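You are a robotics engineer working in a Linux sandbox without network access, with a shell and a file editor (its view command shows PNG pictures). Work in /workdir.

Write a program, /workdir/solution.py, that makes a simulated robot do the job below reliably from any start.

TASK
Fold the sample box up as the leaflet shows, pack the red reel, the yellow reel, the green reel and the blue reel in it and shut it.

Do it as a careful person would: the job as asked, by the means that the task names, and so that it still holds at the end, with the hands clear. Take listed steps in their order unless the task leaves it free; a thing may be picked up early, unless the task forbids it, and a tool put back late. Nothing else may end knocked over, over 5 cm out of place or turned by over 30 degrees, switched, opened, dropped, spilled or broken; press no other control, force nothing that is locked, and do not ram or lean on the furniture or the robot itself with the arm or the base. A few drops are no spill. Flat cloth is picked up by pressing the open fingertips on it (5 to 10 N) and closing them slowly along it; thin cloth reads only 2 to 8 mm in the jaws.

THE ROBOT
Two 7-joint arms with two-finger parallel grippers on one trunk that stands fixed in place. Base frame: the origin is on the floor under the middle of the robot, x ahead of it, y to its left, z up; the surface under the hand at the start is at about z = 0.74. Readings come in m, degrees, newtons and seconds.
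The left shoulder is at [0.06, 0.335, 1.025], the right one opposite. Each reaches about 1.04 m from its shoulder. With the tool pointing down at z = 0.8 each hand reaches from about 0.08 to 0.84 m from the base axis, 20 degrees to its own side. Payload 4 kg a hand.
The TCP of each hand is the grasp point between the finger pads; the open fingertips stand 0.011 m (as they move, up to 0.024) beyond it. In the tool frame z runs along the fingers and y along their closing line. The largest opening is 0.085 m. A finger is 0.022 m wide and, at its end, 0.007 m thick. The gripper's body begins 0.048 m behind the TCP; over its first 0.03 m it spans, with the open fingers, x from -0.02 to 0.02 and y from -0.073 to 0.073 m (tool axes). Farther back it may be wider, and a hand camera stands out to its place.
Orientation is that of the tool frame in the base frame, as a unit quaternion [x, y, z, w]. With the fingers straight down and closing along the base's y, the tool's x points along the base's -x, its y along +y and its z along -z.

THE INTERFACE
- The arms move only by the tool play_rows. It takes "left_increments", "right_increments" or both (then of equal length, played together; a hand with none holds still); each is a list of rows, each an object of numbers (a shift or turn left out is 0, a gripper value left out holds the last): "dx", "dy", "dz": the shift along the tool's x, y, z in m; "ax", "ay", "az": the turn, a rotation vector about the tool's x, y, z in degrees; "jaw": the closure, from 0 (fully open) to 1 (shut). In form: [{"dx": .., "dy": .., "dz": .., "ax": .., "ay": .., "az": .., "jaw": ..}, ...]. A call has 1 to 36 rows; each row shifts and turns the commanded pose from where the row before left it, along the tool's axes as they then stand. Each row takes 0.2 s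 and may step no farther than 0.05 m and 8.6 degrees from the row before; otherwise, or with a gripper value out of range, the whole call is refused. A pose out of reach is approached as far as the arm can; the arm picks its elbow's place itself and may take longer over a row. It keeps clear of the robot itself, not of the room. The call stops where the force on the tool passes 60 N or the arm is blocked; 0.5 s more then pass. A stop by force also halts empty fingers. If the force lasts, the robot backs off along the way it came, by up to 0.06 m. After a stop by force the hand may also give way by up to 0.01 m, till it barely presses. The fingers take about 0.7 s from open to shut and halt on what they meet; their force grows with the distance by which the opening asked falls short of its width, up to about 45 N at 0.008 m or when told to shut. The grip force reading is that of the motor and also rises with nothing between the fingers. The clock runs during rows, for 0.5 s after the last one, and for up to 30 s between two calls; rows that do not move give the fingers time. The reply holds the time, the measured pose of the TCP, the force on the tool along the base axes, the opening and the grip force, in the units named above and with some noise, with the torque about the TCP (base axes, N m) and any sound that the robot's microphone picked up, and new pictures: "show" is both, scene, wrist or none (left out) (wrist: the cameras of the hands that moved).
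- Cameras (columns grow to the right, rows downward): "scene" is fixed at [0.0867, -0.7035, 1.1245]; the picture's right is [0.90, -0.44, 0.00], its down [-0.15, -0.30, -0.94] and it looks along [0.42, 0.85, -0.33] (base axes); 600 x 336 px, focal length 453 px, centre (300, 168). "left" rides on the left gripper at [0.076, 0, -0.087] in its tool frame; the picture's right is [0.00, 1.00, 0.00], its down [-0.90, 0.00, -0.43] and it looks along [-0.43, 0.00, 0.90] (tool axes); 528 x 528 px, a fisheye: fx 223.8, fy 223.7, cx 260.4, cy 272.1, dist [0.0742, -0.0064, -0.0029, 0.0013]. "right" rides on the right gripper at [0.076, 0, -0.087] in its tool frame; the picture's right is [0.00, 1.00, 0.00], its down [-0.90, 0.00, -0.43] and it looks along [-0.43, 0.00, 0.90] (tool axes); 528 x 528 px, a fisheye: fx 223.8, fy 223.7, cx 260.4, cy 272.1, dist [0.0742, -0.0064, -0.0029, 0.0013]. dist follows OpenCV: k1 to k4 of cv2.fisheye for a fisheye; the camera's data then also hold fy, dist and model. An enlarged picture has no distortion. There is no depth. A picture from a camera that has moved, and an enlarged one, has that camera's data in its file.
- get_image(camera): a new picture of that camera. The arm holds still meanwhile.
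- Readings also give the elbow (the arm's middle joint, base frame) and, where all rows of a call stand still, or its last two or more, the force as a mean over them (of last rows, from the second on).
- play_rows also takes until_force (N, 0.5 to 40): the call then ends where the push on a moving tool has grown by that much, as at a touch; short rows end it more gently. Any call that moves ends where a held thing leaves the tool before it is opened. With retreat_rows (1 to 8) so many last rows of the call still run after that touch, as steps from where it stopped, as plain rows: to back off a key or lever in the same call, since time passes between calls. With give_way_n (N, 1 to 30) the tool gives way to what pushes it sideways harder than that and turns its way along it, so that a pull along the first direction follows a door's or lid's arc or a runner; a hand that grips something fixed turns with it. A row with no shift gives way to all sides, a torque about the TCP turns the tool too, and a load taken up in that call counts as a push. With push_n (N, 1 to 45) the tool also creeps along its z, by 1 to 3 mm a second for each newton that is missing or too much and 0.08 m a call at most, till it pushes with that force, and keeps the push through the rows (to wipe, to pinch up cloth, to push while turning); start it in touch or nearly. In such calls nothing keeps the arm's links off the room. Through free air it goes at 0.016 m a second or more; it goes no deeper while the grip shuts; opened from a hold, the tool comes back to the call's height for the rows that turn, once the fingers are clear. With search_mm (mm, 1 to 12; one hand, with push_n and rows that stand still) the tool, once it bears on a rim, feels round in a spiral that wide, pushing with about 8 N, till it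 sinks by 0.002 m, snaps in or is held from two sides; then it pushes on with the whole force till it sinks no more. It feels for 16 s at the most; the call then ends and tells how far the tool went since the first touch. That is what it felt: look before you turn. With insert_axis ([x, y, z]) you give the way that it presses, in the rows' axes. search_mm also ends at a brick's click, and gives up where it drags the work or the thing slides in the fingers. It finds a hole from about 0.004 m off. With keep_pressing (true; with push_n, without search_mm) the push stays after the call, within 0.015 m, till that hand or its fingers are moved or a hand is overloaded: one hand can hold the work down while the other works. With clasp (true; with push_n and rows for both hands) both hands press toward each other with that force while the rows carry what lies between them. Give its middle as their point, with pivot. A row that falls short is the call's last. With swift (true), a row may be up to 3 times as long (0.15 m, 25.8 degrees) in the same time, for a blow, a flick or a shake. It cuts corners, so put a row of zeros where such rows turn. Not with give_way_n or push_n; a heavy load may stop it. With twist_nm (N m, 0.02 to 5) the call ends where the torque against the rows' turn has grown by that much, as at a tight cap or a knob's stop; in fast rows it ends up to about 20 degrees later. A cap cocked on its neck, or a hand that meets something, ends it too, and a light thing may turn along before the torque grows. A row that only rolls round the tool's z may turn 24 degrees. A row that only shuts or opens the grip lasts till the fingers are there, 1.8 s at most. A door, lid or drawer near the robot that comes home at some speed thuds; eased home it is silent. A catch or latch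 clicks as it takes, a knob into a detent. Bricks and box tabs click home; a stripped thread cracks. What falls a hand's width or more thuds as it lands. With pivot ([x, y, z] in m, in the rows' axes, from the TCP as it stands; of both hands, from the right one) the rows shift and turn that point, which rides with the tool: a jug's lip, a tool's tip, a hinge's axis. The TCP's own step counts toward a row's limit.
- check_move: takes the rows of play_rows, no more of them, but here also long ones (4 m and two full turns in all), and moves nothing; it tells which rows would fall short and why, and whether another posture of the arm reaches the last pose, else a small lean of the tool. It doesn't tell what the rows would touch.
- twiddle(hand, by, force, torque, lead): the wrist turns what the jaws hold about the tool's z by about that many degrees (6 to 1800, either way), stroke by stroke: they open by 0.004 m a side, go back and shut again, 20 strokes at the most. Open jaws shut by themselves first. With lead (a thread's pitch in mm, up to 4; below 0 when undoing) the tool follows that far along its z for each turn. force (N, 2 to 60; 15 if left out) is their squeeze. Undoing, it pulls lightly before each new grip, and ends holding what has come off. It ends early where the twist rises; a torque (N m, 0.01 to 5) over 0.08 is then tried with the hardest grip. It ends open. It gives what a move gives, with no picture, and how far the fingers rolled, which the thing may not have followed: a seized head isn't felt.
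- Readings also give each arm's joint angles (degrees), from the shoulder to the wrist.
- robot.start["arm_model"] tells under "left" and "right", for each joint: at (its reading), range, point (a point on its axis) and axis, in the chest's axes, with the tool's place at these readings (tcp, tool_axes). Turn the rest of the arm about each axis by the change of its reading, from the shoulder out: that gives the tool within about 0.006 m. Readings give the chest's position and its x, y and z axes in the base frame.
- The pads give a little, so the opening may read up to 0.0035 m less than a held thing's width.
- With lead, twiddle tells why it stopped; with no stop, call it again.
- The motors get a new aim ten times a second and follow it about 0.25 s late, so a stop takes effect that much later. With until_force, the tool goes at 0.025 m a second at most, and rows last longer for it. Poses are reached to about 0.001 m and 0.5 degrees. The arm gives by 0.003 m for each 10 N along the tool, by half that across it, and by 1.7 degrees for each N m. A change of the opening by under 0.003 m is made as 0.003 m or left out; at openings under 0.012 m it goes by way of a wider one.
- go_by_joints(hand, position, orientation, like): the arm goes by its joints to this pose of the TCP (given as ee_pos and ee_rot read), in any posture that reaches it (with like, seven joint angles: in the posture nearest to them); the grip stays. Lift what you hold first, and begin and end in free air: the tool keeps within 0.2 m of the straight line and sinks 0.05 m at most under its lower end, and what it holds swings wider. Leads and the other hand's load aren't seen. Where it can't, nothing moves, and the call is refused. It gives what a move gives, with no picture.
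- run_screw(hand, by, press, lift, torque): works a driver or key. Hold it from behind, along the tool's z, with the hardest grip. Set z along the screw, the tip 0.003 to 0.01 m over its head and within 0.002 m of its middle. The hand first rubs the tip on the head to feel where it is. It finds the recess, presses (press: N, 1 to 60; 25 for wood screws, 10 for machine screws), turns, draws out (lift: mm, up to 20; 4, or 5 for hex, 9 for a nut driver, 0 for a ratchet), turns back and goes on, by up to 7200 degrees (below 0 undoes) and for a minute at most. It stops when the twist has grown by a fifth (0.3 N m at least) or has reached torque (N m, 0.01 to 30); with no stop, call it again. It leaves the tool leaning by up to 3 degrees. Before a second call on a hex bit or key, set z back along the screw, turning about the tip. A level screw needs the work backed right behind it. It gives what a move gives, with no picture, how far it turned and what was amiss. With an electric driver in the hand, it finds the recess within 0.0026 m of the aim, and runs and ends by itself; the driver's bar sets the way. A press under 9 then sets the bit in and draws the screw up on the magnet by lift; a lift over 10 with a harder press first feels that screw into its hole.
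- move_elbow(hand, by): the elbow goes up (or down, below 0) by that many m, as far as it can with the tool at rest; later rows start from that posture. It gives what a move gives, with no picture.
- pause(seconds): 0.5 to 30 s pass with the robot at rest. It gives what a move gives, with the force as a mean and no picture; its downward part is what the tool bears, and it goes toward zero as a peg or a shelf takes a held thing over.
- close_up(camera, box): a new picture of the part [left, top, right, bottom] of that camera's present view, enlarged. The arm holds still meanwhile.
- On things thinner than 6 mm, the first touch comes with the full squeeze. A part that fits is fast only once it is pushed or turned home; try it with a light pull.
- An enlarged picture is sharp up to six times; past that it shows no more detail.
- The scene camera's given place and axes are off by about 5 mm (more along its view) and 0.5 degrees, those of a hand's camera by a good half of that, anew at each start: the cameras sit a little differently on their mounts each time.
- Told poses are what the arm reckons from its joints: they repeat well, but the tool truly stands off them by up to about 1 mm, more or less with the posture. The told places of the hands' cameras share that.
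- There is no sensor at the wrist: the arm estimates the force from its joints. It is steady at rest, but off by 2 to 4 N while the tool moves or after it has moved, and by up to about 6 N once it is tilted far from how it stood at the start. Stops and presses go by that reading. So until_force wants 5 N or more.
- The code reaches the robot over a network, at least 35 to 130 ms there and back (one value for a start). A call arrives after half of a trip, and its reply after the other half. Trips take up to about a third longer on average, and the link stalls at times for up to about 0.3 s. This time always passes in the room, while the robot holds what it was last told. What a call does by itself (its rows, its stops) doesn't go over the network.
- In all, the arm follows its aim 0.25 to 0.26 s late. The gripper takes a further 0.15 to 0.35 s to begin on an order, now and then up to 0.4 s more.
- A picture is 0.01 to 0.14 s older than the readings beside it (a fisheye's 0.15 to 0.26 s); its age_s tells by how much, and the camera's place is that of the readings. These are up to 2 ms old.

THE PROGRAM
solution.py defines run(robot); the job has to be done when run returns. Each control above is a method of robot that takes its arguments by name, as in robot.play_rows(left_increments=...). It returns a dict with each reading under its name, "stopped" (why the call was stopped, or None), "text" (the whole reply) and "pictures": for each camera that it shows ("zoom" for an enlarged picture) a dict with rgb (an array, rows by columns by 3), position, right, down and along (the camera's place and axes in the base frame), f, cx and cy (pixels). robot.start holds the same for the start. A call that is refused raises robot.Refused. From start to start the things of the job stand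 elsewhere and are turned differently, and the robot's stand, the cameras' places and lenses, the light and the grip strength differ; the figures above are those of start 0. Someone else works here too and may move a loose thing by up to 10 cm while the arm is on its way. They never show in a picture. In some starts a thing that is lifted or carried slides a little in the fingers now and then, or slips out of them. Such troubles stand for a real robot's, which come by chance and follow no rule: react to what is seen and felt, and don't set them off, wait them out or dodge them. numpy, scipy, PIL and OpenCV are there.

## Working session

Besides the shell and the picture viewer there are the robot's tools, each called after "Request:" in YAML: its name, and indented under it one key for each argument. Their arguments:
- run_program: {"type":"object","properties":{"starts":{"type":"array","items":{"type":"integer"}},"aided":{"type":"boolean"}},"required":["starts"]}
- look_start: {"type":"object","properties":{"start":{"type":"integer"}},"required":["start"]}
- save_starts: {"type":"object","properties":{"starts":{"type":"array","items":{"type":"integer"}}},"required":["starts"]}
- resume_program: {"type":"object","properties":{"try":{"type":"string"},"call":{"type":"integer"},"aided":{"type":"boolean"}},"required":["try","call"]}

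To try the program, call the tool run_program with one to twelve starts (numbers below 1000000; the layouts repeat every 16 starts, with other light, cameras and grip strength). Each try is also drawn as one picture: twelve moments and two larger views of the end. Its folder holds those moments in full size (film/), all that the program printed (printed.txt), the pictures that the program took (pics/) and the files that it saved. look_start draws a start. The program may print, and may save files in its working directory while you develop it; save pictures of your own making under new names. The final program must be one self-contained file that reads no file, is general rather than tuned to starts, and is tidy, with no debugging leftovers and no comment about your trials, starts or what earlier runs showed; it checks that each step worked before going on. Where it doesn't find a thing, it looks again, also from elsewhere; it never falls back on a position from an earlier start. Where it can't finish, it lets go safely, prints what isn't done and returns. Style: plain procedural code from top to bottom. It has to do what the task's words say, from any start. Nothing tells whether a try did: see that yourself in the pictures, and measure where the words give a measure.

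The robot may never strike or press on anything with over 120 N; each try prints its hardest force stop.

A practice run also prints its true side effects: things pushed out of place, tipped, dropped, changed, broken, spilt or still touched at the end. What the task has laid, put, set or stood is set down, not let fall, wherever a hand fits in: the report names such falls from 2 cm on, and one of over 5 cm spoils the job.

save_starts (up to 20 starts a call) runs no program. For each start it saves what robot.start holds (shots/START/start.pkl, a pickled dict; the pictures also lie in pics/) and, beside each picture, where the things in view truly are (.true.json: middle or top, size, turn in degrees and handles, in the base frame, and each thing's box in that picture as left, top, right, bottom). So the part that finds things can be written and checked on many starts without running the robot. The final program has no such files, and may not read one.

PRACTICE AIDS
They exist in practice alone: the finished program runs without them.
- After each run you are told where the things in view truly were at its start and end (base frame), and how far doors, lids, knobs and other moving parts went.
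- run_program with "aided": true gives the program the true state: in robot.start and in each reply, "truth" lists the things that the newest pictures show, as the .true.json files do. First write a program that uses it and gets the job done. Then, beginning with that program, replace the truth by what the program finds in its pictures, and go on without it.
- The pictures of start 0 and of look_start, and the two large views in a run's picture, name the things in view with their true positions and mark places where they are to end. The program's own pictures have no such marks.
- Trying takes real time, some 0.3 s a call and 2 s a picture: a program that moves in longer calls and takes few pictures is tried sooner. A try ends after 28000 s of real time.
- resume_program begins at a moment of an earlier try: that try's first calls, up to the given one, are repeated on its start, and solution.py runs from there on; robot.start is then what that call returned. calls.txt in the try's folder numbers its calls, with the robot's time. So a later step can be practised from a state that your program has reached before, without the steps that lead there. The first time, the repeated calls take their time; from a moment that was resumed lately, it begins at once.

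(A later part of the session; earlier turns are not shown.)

```bash
cd /workdir && cat src/a_head.py src/b_move.py
```

```text
"""Fold the sample box as the leaflet shows, pack the four reels in it and shut it.

Lengths are in mm and angles in degrees. The box frame has its origin on the table under the middle
of the box's floor, with u across the blank away from the robot, v toward the lid and z up. A
direction in that frame is an angle from u. A hand's pose is (TCP, axes, opening) in the base frame.
"""
from types import SimpleNamespace

import cv2
import numpy as np
from scipy.ndimage import map_coordinates
from scipy.optimize import least_squares
from scipy.spatial.transform import Rotation

HANDS = ("left", "right")
UP = np.array([0.0, 0.0, 1.0])
DOWN = np.diag([-1.0, 1.0, -1.0])
OPEN = 85
TIP = 11            # half the width of a fingertip
UPPER_ARM, FOREARM = 421, 314
WRIST = 310         # from the TCP back to the wrist
REACH = 690         # from the shoulder to the wrist, with some bend left in the elbow
APART = 280         # between two hands that turn or pass each other
TABLE = 740
CARD = 3
REEL_RADIUS, REEL_HEIGHT = 27, 22
REEL_HUES = {"red": 358, "yellow": 45, "green": 148, "blue": 220}
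REEL_SPOTS = {"red": (33, 33), "yellow": (-33, 33), "green": (33, -33), "blue": (-33, -33)}
SIDES = {"far": 1, "near": -1}
ENDS = {"front": -1, "back": 1}


def both_halves(half):
    return half + [(-u, v) for u, v in half[::-1]]


# The flat blank. For each panel: what it hangs on, a point of its crease, the direction from the
# crease to its free edge, and its outline.
PANELS = {
    "floor": (None, (0, 0), 0, both_halves([(86.5, -91.5), (86.5, 91.5)])),
    "front wall": ("floor", (0, -91.5), 270, both_halves([(88, -91.5), (88, -139.7)])),
    "wall top": ("front wall", (0, -139.7), 270, both_halves([(84.5, -139.7), (84.5, -146.5)])),
    "inner wall": ("wall top", (0, -146.5), 270,
                   both_halves([(84, -146.5), (80.5, -192.5), (66, -192.5), (65, -195.5), (33, -195.5), (32, -192.5)])),
    "back wall": ("floor", (0, 91.5), 90, both_halves([(88, 91.5), (88, 139.7)])),
    "lid": ("back wall", (0, 139.7), 90, both_halves([(83.5, 139.7), (83.5, 312.6)])),
    "flap": ("lid", (0, 312.6), 90, both_halves([(77.5, 312.6), (65.5, 352.5)])),
}
for _side, _sign in SIDES.items():
    for _name, _parent, _crease, _outward, _outline in (
            ("side", "floor", (86.5, 0), 90 - 90 * _sign, [(86.5, -88.3), (134, -88.3), (134, 88.3), (86.5, 88.3)]),
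            ("front ear", _side + " side", (110, -88.3), 270,
             [(89.5, -88.3), (89.5, -148), (122, -148), (132.3, -128.5), (132.3, -88.3)]),
            ("back ear", _side + " side", (110, 88.3), 90,
             [(89.5, 88.3), (89.5, 143), (122.5, 143), (132.3, 122), (132.3, 88.3)]),
            ("wing", "lid", (82, 226), 90 - 90 * _sign,
             [(82, 145.5), (91.5, 148), (101.7, 156.7), (112, 170.5), (122, 189), (122, 291), (82, 305.5)])):
        PANELS[f"{_side} {_name}"] = (_parent, (_sign * _crease[0], _crease[1]), _outward,
                                      [(_sign * u, v) for u, v in _outline])

S = SimpleNamespace()


class Setback(Exception):
    """A step went wrong; it may be tried again."""


class Unfinished(Exception):
    """The job can't be finished."""


# ---------------------------------------------------------------- geometry

def unit(angle):
    return np.array([np.cos(np.radians(angle)), np.sin(np.radians(angle))])


def flat(angle):
    return np.append(unit(angle), 0)


def bearing(vector):
    return np.degrees(np.arctan2(vector[1], vector[0]))


def rot(axis, angle):
    return Rotation.from_rotvec(np.asarray(axis, float) * angle, degrees=True).as_matrix()


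def to_base(points, box=None):
    x, y, z, yaw = S.box if box is None else box
    return np.asarray(points, float) @ rot(UP, yaw).T + [x, y, z]


def to_box(points):
    return (np.asarray(points, float) - S.box[:3]) @ rot(UP, S.box[3])


def folded(name, points, angles):
    """Where points of a flat panel are, in the box frame, with the creases at these angles."""
    points = np.asarray(points, float)
    while name != "floor":
        parent, crease, outward, _ = PANELS[name]
        pivot = np.append(crease, CARD / 2)
        points = (points - pivot) @ rot(flat(outward - 90), angles[name]).T + pivot
        name = parent
    return points


def rim(name, spacing):
    """Points all round a flat panel, and the outward normal at each."""
    corners = np.array(PANELS[name][3], float)
    following = np.roll(corners, -1, axis=0)
    sense = np.sign(np.sum(corners[:, 0] * following[:, 1] - corners[:, 1] * following[:, 0]))
    points, normals = [], []
    for a, b in zip(corners, following):
        length = np.linalg.norm(b - a)
        count = int(np.ceil(length / spacing))
        points += [[*(a + (b - a) * (i + 0.5) / count), 0] for i in range(count)]
        normals += [np.array([b[1] - a[1], a[0] - b[0], 0]) * sense / length] * count
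    return np.array(points), np.array(normals)


# ---------------------------------------------------------------- moving

def other(hand):
    return "right" if hand == "left" else "left"


def finger_length(width):
    """How far the fingertips stand beyond the TCP at this opening."""
    return np.interp(width, [0, 17, 34, 51, 68, 85], [24, 24.3, 23.2, 20.5, 16.7, 11])


def pose(u, v, z, yaw, lean=0, toward=0, width=0):
    """Fingertips at a place in the box frame, pointing down but for a lean of the wrist toward a direction."""
    axes = rot(UP, S.box[3]) @ rot(flat(toward + 90), lean) @ rot(UP, yaw) @ DOWN
    return to_base([u, v, z]) - axes[:, 2] * finger_length(width), axes, width


def stroke(crease, outward, yaw, places, width=0):
    """Poses that put the fingertips' inner lower edge at (beyond the crease, height[, inward lean])."""
    poses = []
    for beyond, z, *lean in places:
        c, s = unit(sum(lean))
        u, v = crease + unit(outward) * (beyond + TIP * c)
        poses.append(pose(u, v, z + TIP * s, yaw, sum(lean), outward + 180, width))
    return poses


def shifted(start, by, width=None):
    return start[0] + by, start[1], start[2] if width is None else width


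def measured(hand):
    return (np.array(S.reply[hand + "_ee_pos"]) * 1000, Rotation.from_quat(S.reply[hand + "_ee_rot"]).as_matrix(),
            S.reply[hand + "_gripper_width"] * 1000)


def fingertips(hand):
    tcp, axes, width = measured(hand)
    return to_box(tcp + axes[:, 2] * finger_length(width))


def force(hand):
    return np.array(S.reply[hand + "_force"])


def to_wrist(hand, goal):
    return goal[0] - goal[1][:, 2] * WRIST - S.shoulders[hand]


def stretch(hand, goal):
    """The distance from the shoulder to the wrist in this pose."""
    return np.linalg.norm(to_wrist(hand, goal))


def posture(hand, goal, swing):
    """The joint angles for a pose, with the elbow swung outward from straight up by an angle."""
    mirror, across = (1 if hand == "left" else -1), flat(90)
    line = to_wrist(hand, goal)
    span = min(np.linalg.norm(line), UPPER_ARM + FOREARM - 1)
    bend = np.degrees(np.arccos((span ** 2 - UPPER_ARM ** 2 - FOREARM ** 2) / (2 * UPPER_ARM * FOREARM)))
    rise = bearing([UPPER_ARM, 0] + FOREARM * unit(bend))
    upper = (rot(UP, bearing(line)) @ rot(across, bearing([line[2], np.hypot(*line[:2])]))
             @ rot(UP, -mirror * swing) @ rot(across, -rise))
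    wrist = (upper @ rot(across, bend)).T @ goal[1] @ rot(UP, 180)
    shoulder, wrist = Rotation.from_matrix([upper, wrist]).as_euler("ZYZ", degrees=True)
    return np.concatenate([shoulder, [bend], wrist]) * [-mirror, 1, mirror, 1, mirror, 1, mirror]


def best_swing(hand, poses):
    """The elbow's swing that keeps the wrist bent and off its stop in these poses.

    A moderate outward swing is preferred: it keeps the elbow off the trunk and the other arm.
    """
    def merit(swing):
        joints = np.array([posture(hand, goal, swing) for goal in poses])
        roll = np.unwrap(joints[:, 6], period=360)
        return min(joints[:, 5].min() - 10, 170 - np.abs(roll).max(), 22) - 0.2 * abs(swing - 30)

    return max(range(-10, 61, 5), key=merit)


def turn_between(first, second):
    return Rotation.from_matrix(first[1].T @ second[1]).as_rotvec(degrees=True)


def fill_in(paths, step):
    """Poses of the hands, one set a row, from where they are aimed through their paths."""
    trail, last = [], S.aim
    for goals in zip(*paths.values()):
        goals = dict(zip(paths, goals))
        count = max(max(np.linalg.norm(goal[0] - last[hand][0]) / step,
                        np.linalg.norm(turn_between(last[hand], goal)) / 8) for hand, goal in goals.items())
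        for share in np.linspace(0, 1, max(int(np.ceil(count - 1e-6)), 1) + 1)[1:]:
            trail.append({hand: (last[hand][0] + (goal[0] - last[hand][0]) * share,
                                 last[hand][1] @ rot(turn_between(last[hand], goal), share), goal[2])
                          for hand, goal in goals.items()})
        last = goals
    return trail


def row(first, second):
    change = np.append(first[1].T @ (second[0] - first[0]) / 1000, turn_between(first, second))
    return {**dict(zip(("dx", "dy", "dz", "ax", "ay", "az"), map(float, change))), "jaw": float(1 - second[2] / OPEN)}


def move(step=40, carrying=False, **paths):
    """Move the named hands through their lists of poses, together."""
    trail = fill_in(paths, step)
    while trail:
        part = [S.aim] + trail[:36]
        rows = {hand + "_increments": [row(a[hand], b[hand]) for a, b in zip(part, part[1:])] for hand in paths}
        S.reply = S.robot.play_rows(**rows)
        note(S.reply)  #DEV
        text, stopped = S.reply["text"], S.reply["stopped"]
        short = [hand for hand in paths if hand + " hand out of reach" in text]
        for hand in HANDS:
            goal = part[-1].get(hand, S.aim[hand])
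            rebased = hand in short or (stopped and hand in paths)
            S.aim = {**S.aim, hand: (*measured(hand)[:2], goal[2]) if rebased else goal}
        if not stopped:
            if any(np.linalg.norm(S.aim[hand][0] - part[-1][hand][0]) > 10 for hand in short):
                raise Setback("a hand fell short of its aim")
            trail = trail[36:]
        elif carrying or "left the tool" not in text:
            raise Setback(stopped)
        else:
            trail = fill_in({hand: [poses[hand] for poses in trail[int(text.split("stopped in row")[1].split()[0]) - 1:]]
                             for hand in paths}, step)


def wait(seconds):
    S.reply = S.robot.pause(seconds=seconds)


def take_posture(hand, goal, swing):
    """Turn the hand where it is into the pose, and set its elbow."""
    joints = posture(hand, goal, swing)
    if np.abs(joints - S.reply[hand + "_joint angles"]).max() < 12:
        return
    try:
        S.reply = S.robot.go_by_joints(hand=hand, position=list(goal[0] / 1000), like=list(joints),
                                       orientation=list(Rotation.from_matrix(goal[1]).as_quat()))
    except S.robot.Refused as refusal:
        print("the arm keeps its posture:", refusal)
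        log("   REFUSED", refusal)  #DEV
        return
    note(S.reply)  #DEV
    log("   posture", hand, swing, np.round(joints), S.reply[hand + "_joint angles"]) if np.abs(joints - S.reply[hand + "_joint angles"]).max() > 10 else None  #DEV
    S.aim = {**S.aim, hand: (*measured(hand)[:2], S.aim[hand][2]) if S.reply["stopped"] else (*goal[:2], S.aim[hand][2])}
    if S.reply["stopped"]:
        raise Setback(S.reply["stopped"])


def within_reach(hand, tcp):
    """The place, or one nearer to the shoulder, that an upright hand can get to."""
    line = to_wrist(hand, (tcp, DOWN))
    level = np.hypot(*line[:2])
    return tcp - line * [1, 1, 0] / level * max(level - np.sqrt((REACH + 20) ** 2 - line[2] ** 2), 0)


def upright(hand, height):
    """The hand's pose with its fingertips raised to a height and pointing straight down."""
    tcp, axes, width = S.aim[hand]
    u, v, z = to_box(tcp + axes[:, 2] * finger_length(width))
    yaw = bearing([axes[1, 1] - axes[0, 0], -axes[1, 0] - axes[0, 1]])
    tcp, axes, width = pose(u, v, max(z, height), yaw - S.box[3], width=width)
    return within_reach(hand, tcp), axes, width


def swung(hand, start, tcp):
    """An upright pose brought to another place, turning with the arm so that the wrist need not."""
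    turn = bearing(tcp - S.shoulders[hand]) - bearing(start[0] - S.shoulders[hand])
    return within_reach(hand, tcp), rot(UP, turn) @ start[1], start[2]


def travel(height=100, work=None, **goals):
    """Bring the hands over (u, v) with a yaw and an opening, in postures that suit the poses of their work.

    A yaw of None leaves the wrist as it is. The hands turn, or swap sides, well apart.
    """
    let_up()
    starts = {hand: upright(hand, height) for hand in HANDS}
    paths = {hand: [shifted(S.aim[hand], UP * max(height - 30 - fingertips(hand)[2], 0)), starts[hand]]
             for hand in HANDS}
    ends, swings, turning = {}, {}, False
    for hand, (u, v, yaw, width) in goals.items():
        ends[hand] = pose(u, v, height, yaw or 0, width=width)
        ends[hand] = shifted(swung(hand, starts[hand] if yaw is None else ends[hand], ends[hand][0]), 0, width)
        swings[hand] = best_swing(hand, [ends[hand]] + (work or {}).get(hand, []))
        turning |= abs(posture(hand, ends[hand], swings[hand])[6] - S.reply[hand + "_joint angles"][6]) > 50
    gaps = np.linspace(starts["left"][0] - starts["right"][0], ends["left"][0] - ends["right"][0], 21)
    distances = np.linalg.norm(gaps[:, :2], axis=1)
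    if turning or distances.min() < min(distances[0], distances[-1], 220) - 20:
        spread = max(np.sqrt(max(APART ** 2 - gaps[10, 0] ** 2, 0)) - gaps[10, 1], 0) / 2 * flat(90)
        places = {hand: (starts[hand][0] + ends[hand][0]) / 2 + sign * spread for hand, sign in zip(HANDS, (1, -1))}
        move(**{hand: paths[hand] + [swung(hand, starts[hand], places[hand])] for hand in HANDS})
        for hand in HANDS:
            take_posture(hand, swung(hand, ends[hand], places[hand]), swings[hand])
        paths = {hand: [] for hand in HANDS}
    move(**{hand: paths[hand] + [ends[hand]] * 2 for hand in HANDS})
    for hand in HANDS:
        take_posture(hand, ends[hand], swings[hand])


def press(hand, u, v, yaw, lean, toward, newtons, level=CARD, width=OPEN):
    """Press the open fingertips on the box with a force, to hold it while the other hand works."""
    over = [pose(u, v, level + z, yaw, lean, toward, width) for z in (65, 25, 25)]
    move(step=20, **{hand: over})
    unloaded = force(hand)
    S.pressing[hand] = shifted(over[-1], -18 * UP)
    move(step=5, **{hand: [shifted(over[-1], -15 * UP), shifted(over[-1], -31 * UP)]})
    for _ in range(6):
        load = force(hand) - unloaded
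        if abs(load[2] - newtons) < 2.5:
            break
        move(step=5, **{hand: [shifted(S.aim[hand], (load - newtons * UP) / [3, 3, 2.6])]})
    say("press", hand)  #DEV
    if abs(load[2] - newtons) > 8 or abs(fingertips(hand)[2] - level) > 7:
        raise Setback("the holding hand did not come to rest on the box")


def let_up():
    """Take a holding hand's load off the box."""
    for hand in list(S.pressing):
        move(step=10, **{hand: [S.pressing.pop(hand)]})
```

```bash
cd /workdir && cat src/c_see.py
```

```text
# ---------------------------------------------------------------- seeing

def as_view(hand, picture):
    """A hand camera's picture with its warmth: about 0 on the grey table and 0.17 on the brown card."""
    rgb = picture["rgb"].astype(np.float32)
    soft = cv2.GaussianBlur(rgb, (0, 0), 1.0)
    return SimpleNamespace(
        hand=hand, lens=picture, rgb=rgb, soft=soft, light=soft.mean(axis=2),
        warmth=(soft[..., 0] - soft[..., 2]) / (soft.sum(axis=2) + 1),
        position=np.array(picture["position"]) * 1000,
        axes=np.array([picture["right"], picture["down"], picture["along"]]).T)


def snap(hand):
    reply = S.robot.get_image(camera=hand)
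    note_truth(reply)  #DEV
    return as_view(hand, reply["pictures"][hand])


def project(view, points, mount=None):
    """Pixels of base-frame points. The mount is the camera's shift and turn from where it is told to be."""
    mount = S.mounts[view.hand] if mount is None else mount
    x, y, z = np.moveaxis(((points - view.position) @ view.axes - mount[:3]) @ rot(mount[3:], 1), -1, 0)
    radius = np.hypot(x, y) + 1e-9
    angle = np.minimum(np.arctan2(radius, z), 1.5)
    bent = angle * np.polyval([*view.lens["dist"][::-1], 1], angle ** 2) / radius
    return np.stack([view.lens["cx"] + view.lens["f"] * bent * x, view.lens["cy"] + view.lens["fy"] * bent * y], -1)


def sample(image, pixels):
    return map_coordinates(image, [pixels[..., 1], pixels[..., 0]], order=1)


def in_sight(view, pixels):
    return np.hypot(pixels[..., 0] - view.lens["cx"], pixels[..., 1] - view.lens["cy"]) < 240


def table_grid(centre, half, step):
    """Points of a level square round the centre, with x along the columns and y along the rows."""
    offsets = np.arange(-half, half + 1, step)
    return centre + np.stack([*np.meshgrid(offsets, offsets), np.zeros((len(offsets),) * 2)], -1)


def silhouette(view):
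    """Points of the box's outline in this view (box frame), with the outward direction in the picture."""
    eye = to_box(view.position)
    cover = np.zeros(view.light.shape, np.uint8)
    points, beyond = [], []
    for name in PANELS:
        edge, normal = rim(name, 6)
        low, high, out = (folded(name, edge + shift, S.angles) for shift in (0, UP * CARD, normal))
        for face in (low, high):
            cv2.fillPoly(cover, [np.round(project(view, to_base(face))).astype(np.int32)], 1)
        seen_face = high if (eye - low[0]) @ (high[0] - low[0]) > 0 else low
        cut_shows = np.sum((eye - low) * (out - low), axis=1) > 0
        points.append(np.where(cut_shows[:, None], (low + high) / 2, seen_face))
        beyond.append(np.stack([out - low, np.cross(out - low, high - low) / CARD], 1))
    points, beyond = np.concatenate(points), np.concatenate(beyond)
    pixels = project(view, to_base(points))
    out, along = (project(view, to_base(points + beyond[:, i])) - pixels for i in (0, 1))
    normals = along[:, ::-1] * [1, -1] / (np.linalg.norm(along, axis=1, keepdims=True) + 1e-9)
    spread = np.sum(normals * out, axis=1)
    normals *= np.sign(spread)[:, None]
    keep = in_sight(view, pixels) & (np.abs(spread) > 0.15)
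    for distance in (4, 8):
        keep &= sample(cover, np.round(pixels + normals * distance)) == 0
    return points[keep], pixels[keep], normals[keep]


def card_edges(view, window):
    """Match the outline with steps from card to table within the window (pixels).

    Gives the matched points, where they are seen, their normals, and how many points were in plain view.
    """
    points, pixels, normals = silhouette(view)
    offsets = np.arange(-window - 5, window + 5.1, 0.5)
    line = pixels[:, None] + normals[:, None] * offsets[:, None]
    warmth, light, brown = (sample(image, line) for image in
                            (view.warmth, view.light, view.soft[..., 0] - view.soft[..., 2]))
    inner, outer = warmth[:, 4:-16], warmth[:, 16:-4]
    plausible = (inner - outer > 0.07) & (inner > 0.1) & (inner < 0.3) & (np.abs(outer) < 0.1)
    plausible &= (light[:, 16:-4] > 0.4 * light[:, 4:-16]) & (light[:, 4:-16] > 25)
    step = np.where(plausible, brown[:, 7:-13] - brown[:, 13:-7], 0)
    rows, best = np.arange(len(points)), step.argmax(axis=1)
    profile = brown[rows[:, None], best[:, None] + np.arange(21)]
    inside, outside = profile[:, 3:5].mean(axis=1), profile[:, -5:-3].mean(axis=1)
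    share = np.clip((profile[:, 5:16] - outside[:, None]) / np.maximum(inside - outside, 1)[:, None], 0, 1)
    shift = offsets[best + 5] - 0.25 + 0.5 * share.sum(axis=1)
    found = step[rows, best] > 5
    plain = light.min(axis=1) > 0.45 * np.median(view.light[(view.warmth > 0.12) & (view.light > 30)])
    return points[found], (pixels + normals * shift[:, None])[found], normals[found], np.sum(plain | found)


def fit_box(views, windows, calibrate=False):
    """Move the model onto the edges in the views. Gives the share of the outline that then fits.

    While calibrating, the cameras' mounts are fitted too.
    """
    guess = np.concatenate([S.box, S.mounts["left"], S.mounts["right"]])
    doubt = np.array([30, 30, 1, 10] + [2.5, 2.5, 3.5, 0.3, 0.3, 0.3] * 2)
    free = np.array([0, 1, 3, *range(4, 16 if calibrate else 4)])
    change = np.zeros(len(free))

    def unpack(change):
        values = guess.copy()
        values[free] += change
        return values[:4], {"left": values[4:10], "right": values[10:]}

    def misfits(change):
        box, mounts = unpack(change)
        parts = []
        for view, (points, seen, normals, _) in zip(views, matches):
            off = np.sum((project(view, to_base(points, box), mounts[view.hand]) - seen) * normals, axis=1)
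            parts.append(off / (0.5 + 0.03 * points[:, 2]))
        return np.concatenate(parts)

    def cost(change):
        off = misfits(change)
        return np.append(np.sign(off) * np.sqrt(np.log1p((off / softness) ** 2)) * softness, change / doubt[free])

    for window in windows:
        matches, softness = [card_edges(view, window) for view in views], window / 2
        change = least_squares(cost, change, diff_step=None, x_scale=doubt[free], max_nfev=25).x
        S.box, S.mounts = unpack(change)
    fitting = np.sum(np.abs(misfits(change)) < 3)
    S.last_fit = (fitting, sum(match[3] for match in matches), np.median(np.abs(misfits(change))) if fitting else 9)  #DEV
    return fitting / max(sum(match[3] for match in matches), 40)


def search_box(views, distance, turn):
    """Put the model where its shape best matches the brown of the views, within a distance and a turn."""
    step, size = 4, 100
    maps = []
    for view in views:
        pixels = project(view, table_grid(S.box[:3], (size + distance // step) * step, step))
        brown = np.interp(sample(view.warmth, pixels), [0.05, 0.14, 0.26, 0.34], [-1, 1, 1, 0])
        maps.append((brown * in_sight(view, pixels) * (sample(view.light, pixels) > 30)).astype(np.float32))
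    faces = [folded(name, rim(name, 20)[0], S.angles) for name in PANELS]
    best = (-np.inf, S.box)
    for yaw in S.box[3] + np.arange(-turn, turn + 1, 2):
        score = 0
        for view, brown in zip(views, maps):
            eye = view.position - S.box[:3]
            shape = np.zeros((2 * size + 1,) * 2, np.float32)
            for face in faces:
                face = face @ rot(UP, yaw).T
                shadow = eye + (face - eye) * eye[2] / np.maximum(eye[2] - face[:, 2:], 30)
                cv2.fillPoly(shape, [np.round(shadow[:, :2] / step + size).astype(np.int32)], 1)
            score = score + cv2.matchTemplate(brown, shape - cv2.blur(shape, (15, 15)), cv2.TM_CCORR)
        row, column = np.unravel_index(score.argmax(), score.shape)
        if score.max() > best[0]:
            shift = (np.array([column, row]) - distance // step) * step
            best = (score.max(), np.array([*(S.box[:2] + shift), S.box[2], yaw]))
    S.box = best[1]


def locate_box(views):
    """Follow the box in the views. Tells whether it was found."""
    before = S.box
    if fit_box(views, (6, 3)) > 0.55:
        return True
    S.box = before
    search_box(views, 160, 40)
    if fit_box(views, (12, 6, 3)) > 0.55:
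        return True
    S.box = before
    return False


def crease_angle(view, name, candidates):
    """The angle of a crease at which the free edges that it carries lie on the sharpest lines of the view."""
    edges = {}
    for panel in ("far wing", "near wing", "flap") if name in ("back wall", "lid") else (name,):
        _, crease, outward, _ = PANELS[panel]
        edge, _ = rim(panel, 2)
        edges[panel] = edge[(edge[:, :2] - crease) @ unit(outward) > 15] + UP * CARD / 2
    level = np.log(cv2.GaussianBlur(view.rgb.mean(axis=2), (0, 0), 0.7) + 10)
    sharpness = np.minimum(np.hypot(*np.gradient(level)), 0.12)
    sharpness = cv2.GaussianBlur(sharpness * (view.warmth > 0.05), (0, 0), 1.0)

    def score(angle):
        points = np.concatenate([folded(panel, edge, {**S.angles, name: angle}) for panel, edge in edges.items()])
        return sample(sharpness, project(view, to_base(points))).mean()

    return float(max(candidates, key=score))


def choose_shape(view, shapes):
    """Of these sets of crease angles, take the one whose outline the view bears out best."""
    def merit(shape):
        S.angles.update(shape)
        points, seen, _, plain = card_edges(view, 3)
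        off = np.linalg.norm(project(view, to_base(points)) - seen, axis=1)
        return np.sum(2 / (1 + (off / 2) ** 2)) - plain

    S.angles.update(max(shapes, key=merit))


def find_reels(views):
    """The middle of the top of each reel that the views show, by colour."""
    step, reels, scores = 1.5, {}, dict.fromkeys(REEL_HUES, 0.4)
    for view in views:
        below = np.append(view.position[:2], S.box[2] + REEL_HEIGHT + CARD / 2)
        grid = table_grid(below, 480, step)
        pixels = project(view, grid).astype(np.float32)
        top = cv2.remap(view.rgb / 255, pixels[..., 0], pixels[..., 1], cv2.INTER_LINEAR)
        hues, saturation, value = cv2.split(cv2.cvtColor(top, cv2.COLOR_RGB2HSV))
        for colour, hue in REEL_HUES.items():
            mask = (np.abs((hues - hue + 180) % 360 - 180) < 16) & (value > 0.1) & in_sight(view, pixels)
            mask &= saturation > (0.62 if colour == "yellow" else 0.42)
            mask = cv2.morphologyEx(mask.astype(np.uint8), cv2.MORPH_OPEN, np.ones((3, 3), np.uint8))
            for contour in cv2.findContours(mask, cv2.RETR_EXTERNAL, cv2.CHAIN_APPROX_NONE)[0]:
                if len(contour) < 65:
                    continue
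                blob = cv2.fillConvexPoly(np.zeros_like(mask), cv2.convexHull(contour), 1) > 0
                middle = grid[blob].mean(axis=0)
                slant = np.linalg.norm(middle - below) / (view.position[2] - below[2])
                size = blob.sum() * step ** 2 / (np.pi * REEL_RADIUS ** 2 + 1.8 * REEL_RADIUS * REEL_HEIGHT * slant)
                label = np.mean((saturation[blob] < 0.3) & (value[blob] > np.median(value[blob]) * 0.9))
                score = np.exp(-(np.log(size) / 0.3) ** 2) + min(label * 10, 0.5) - 0.3 * slant
                print("     reel", colour, view.hand, np.round(to_box(grid[blob].mean(axis=0))), round(size, 2), round(label, 2), round(slant, 2), round(score, 2)) if VERBOSE else None  #DEV
                if score > scores[colour]:
                    middle += flat(bearing(middle - below)) * slant * 9
                    near = np.linalg.norm(grid - middle, axis=2) < 12
                    hole = np.argmin(cv2.GaussianBlur(value, (0, 0), 2)[near])
                    scores[colour], reels[colour] = score, grid[near][hole]
    return reels
```

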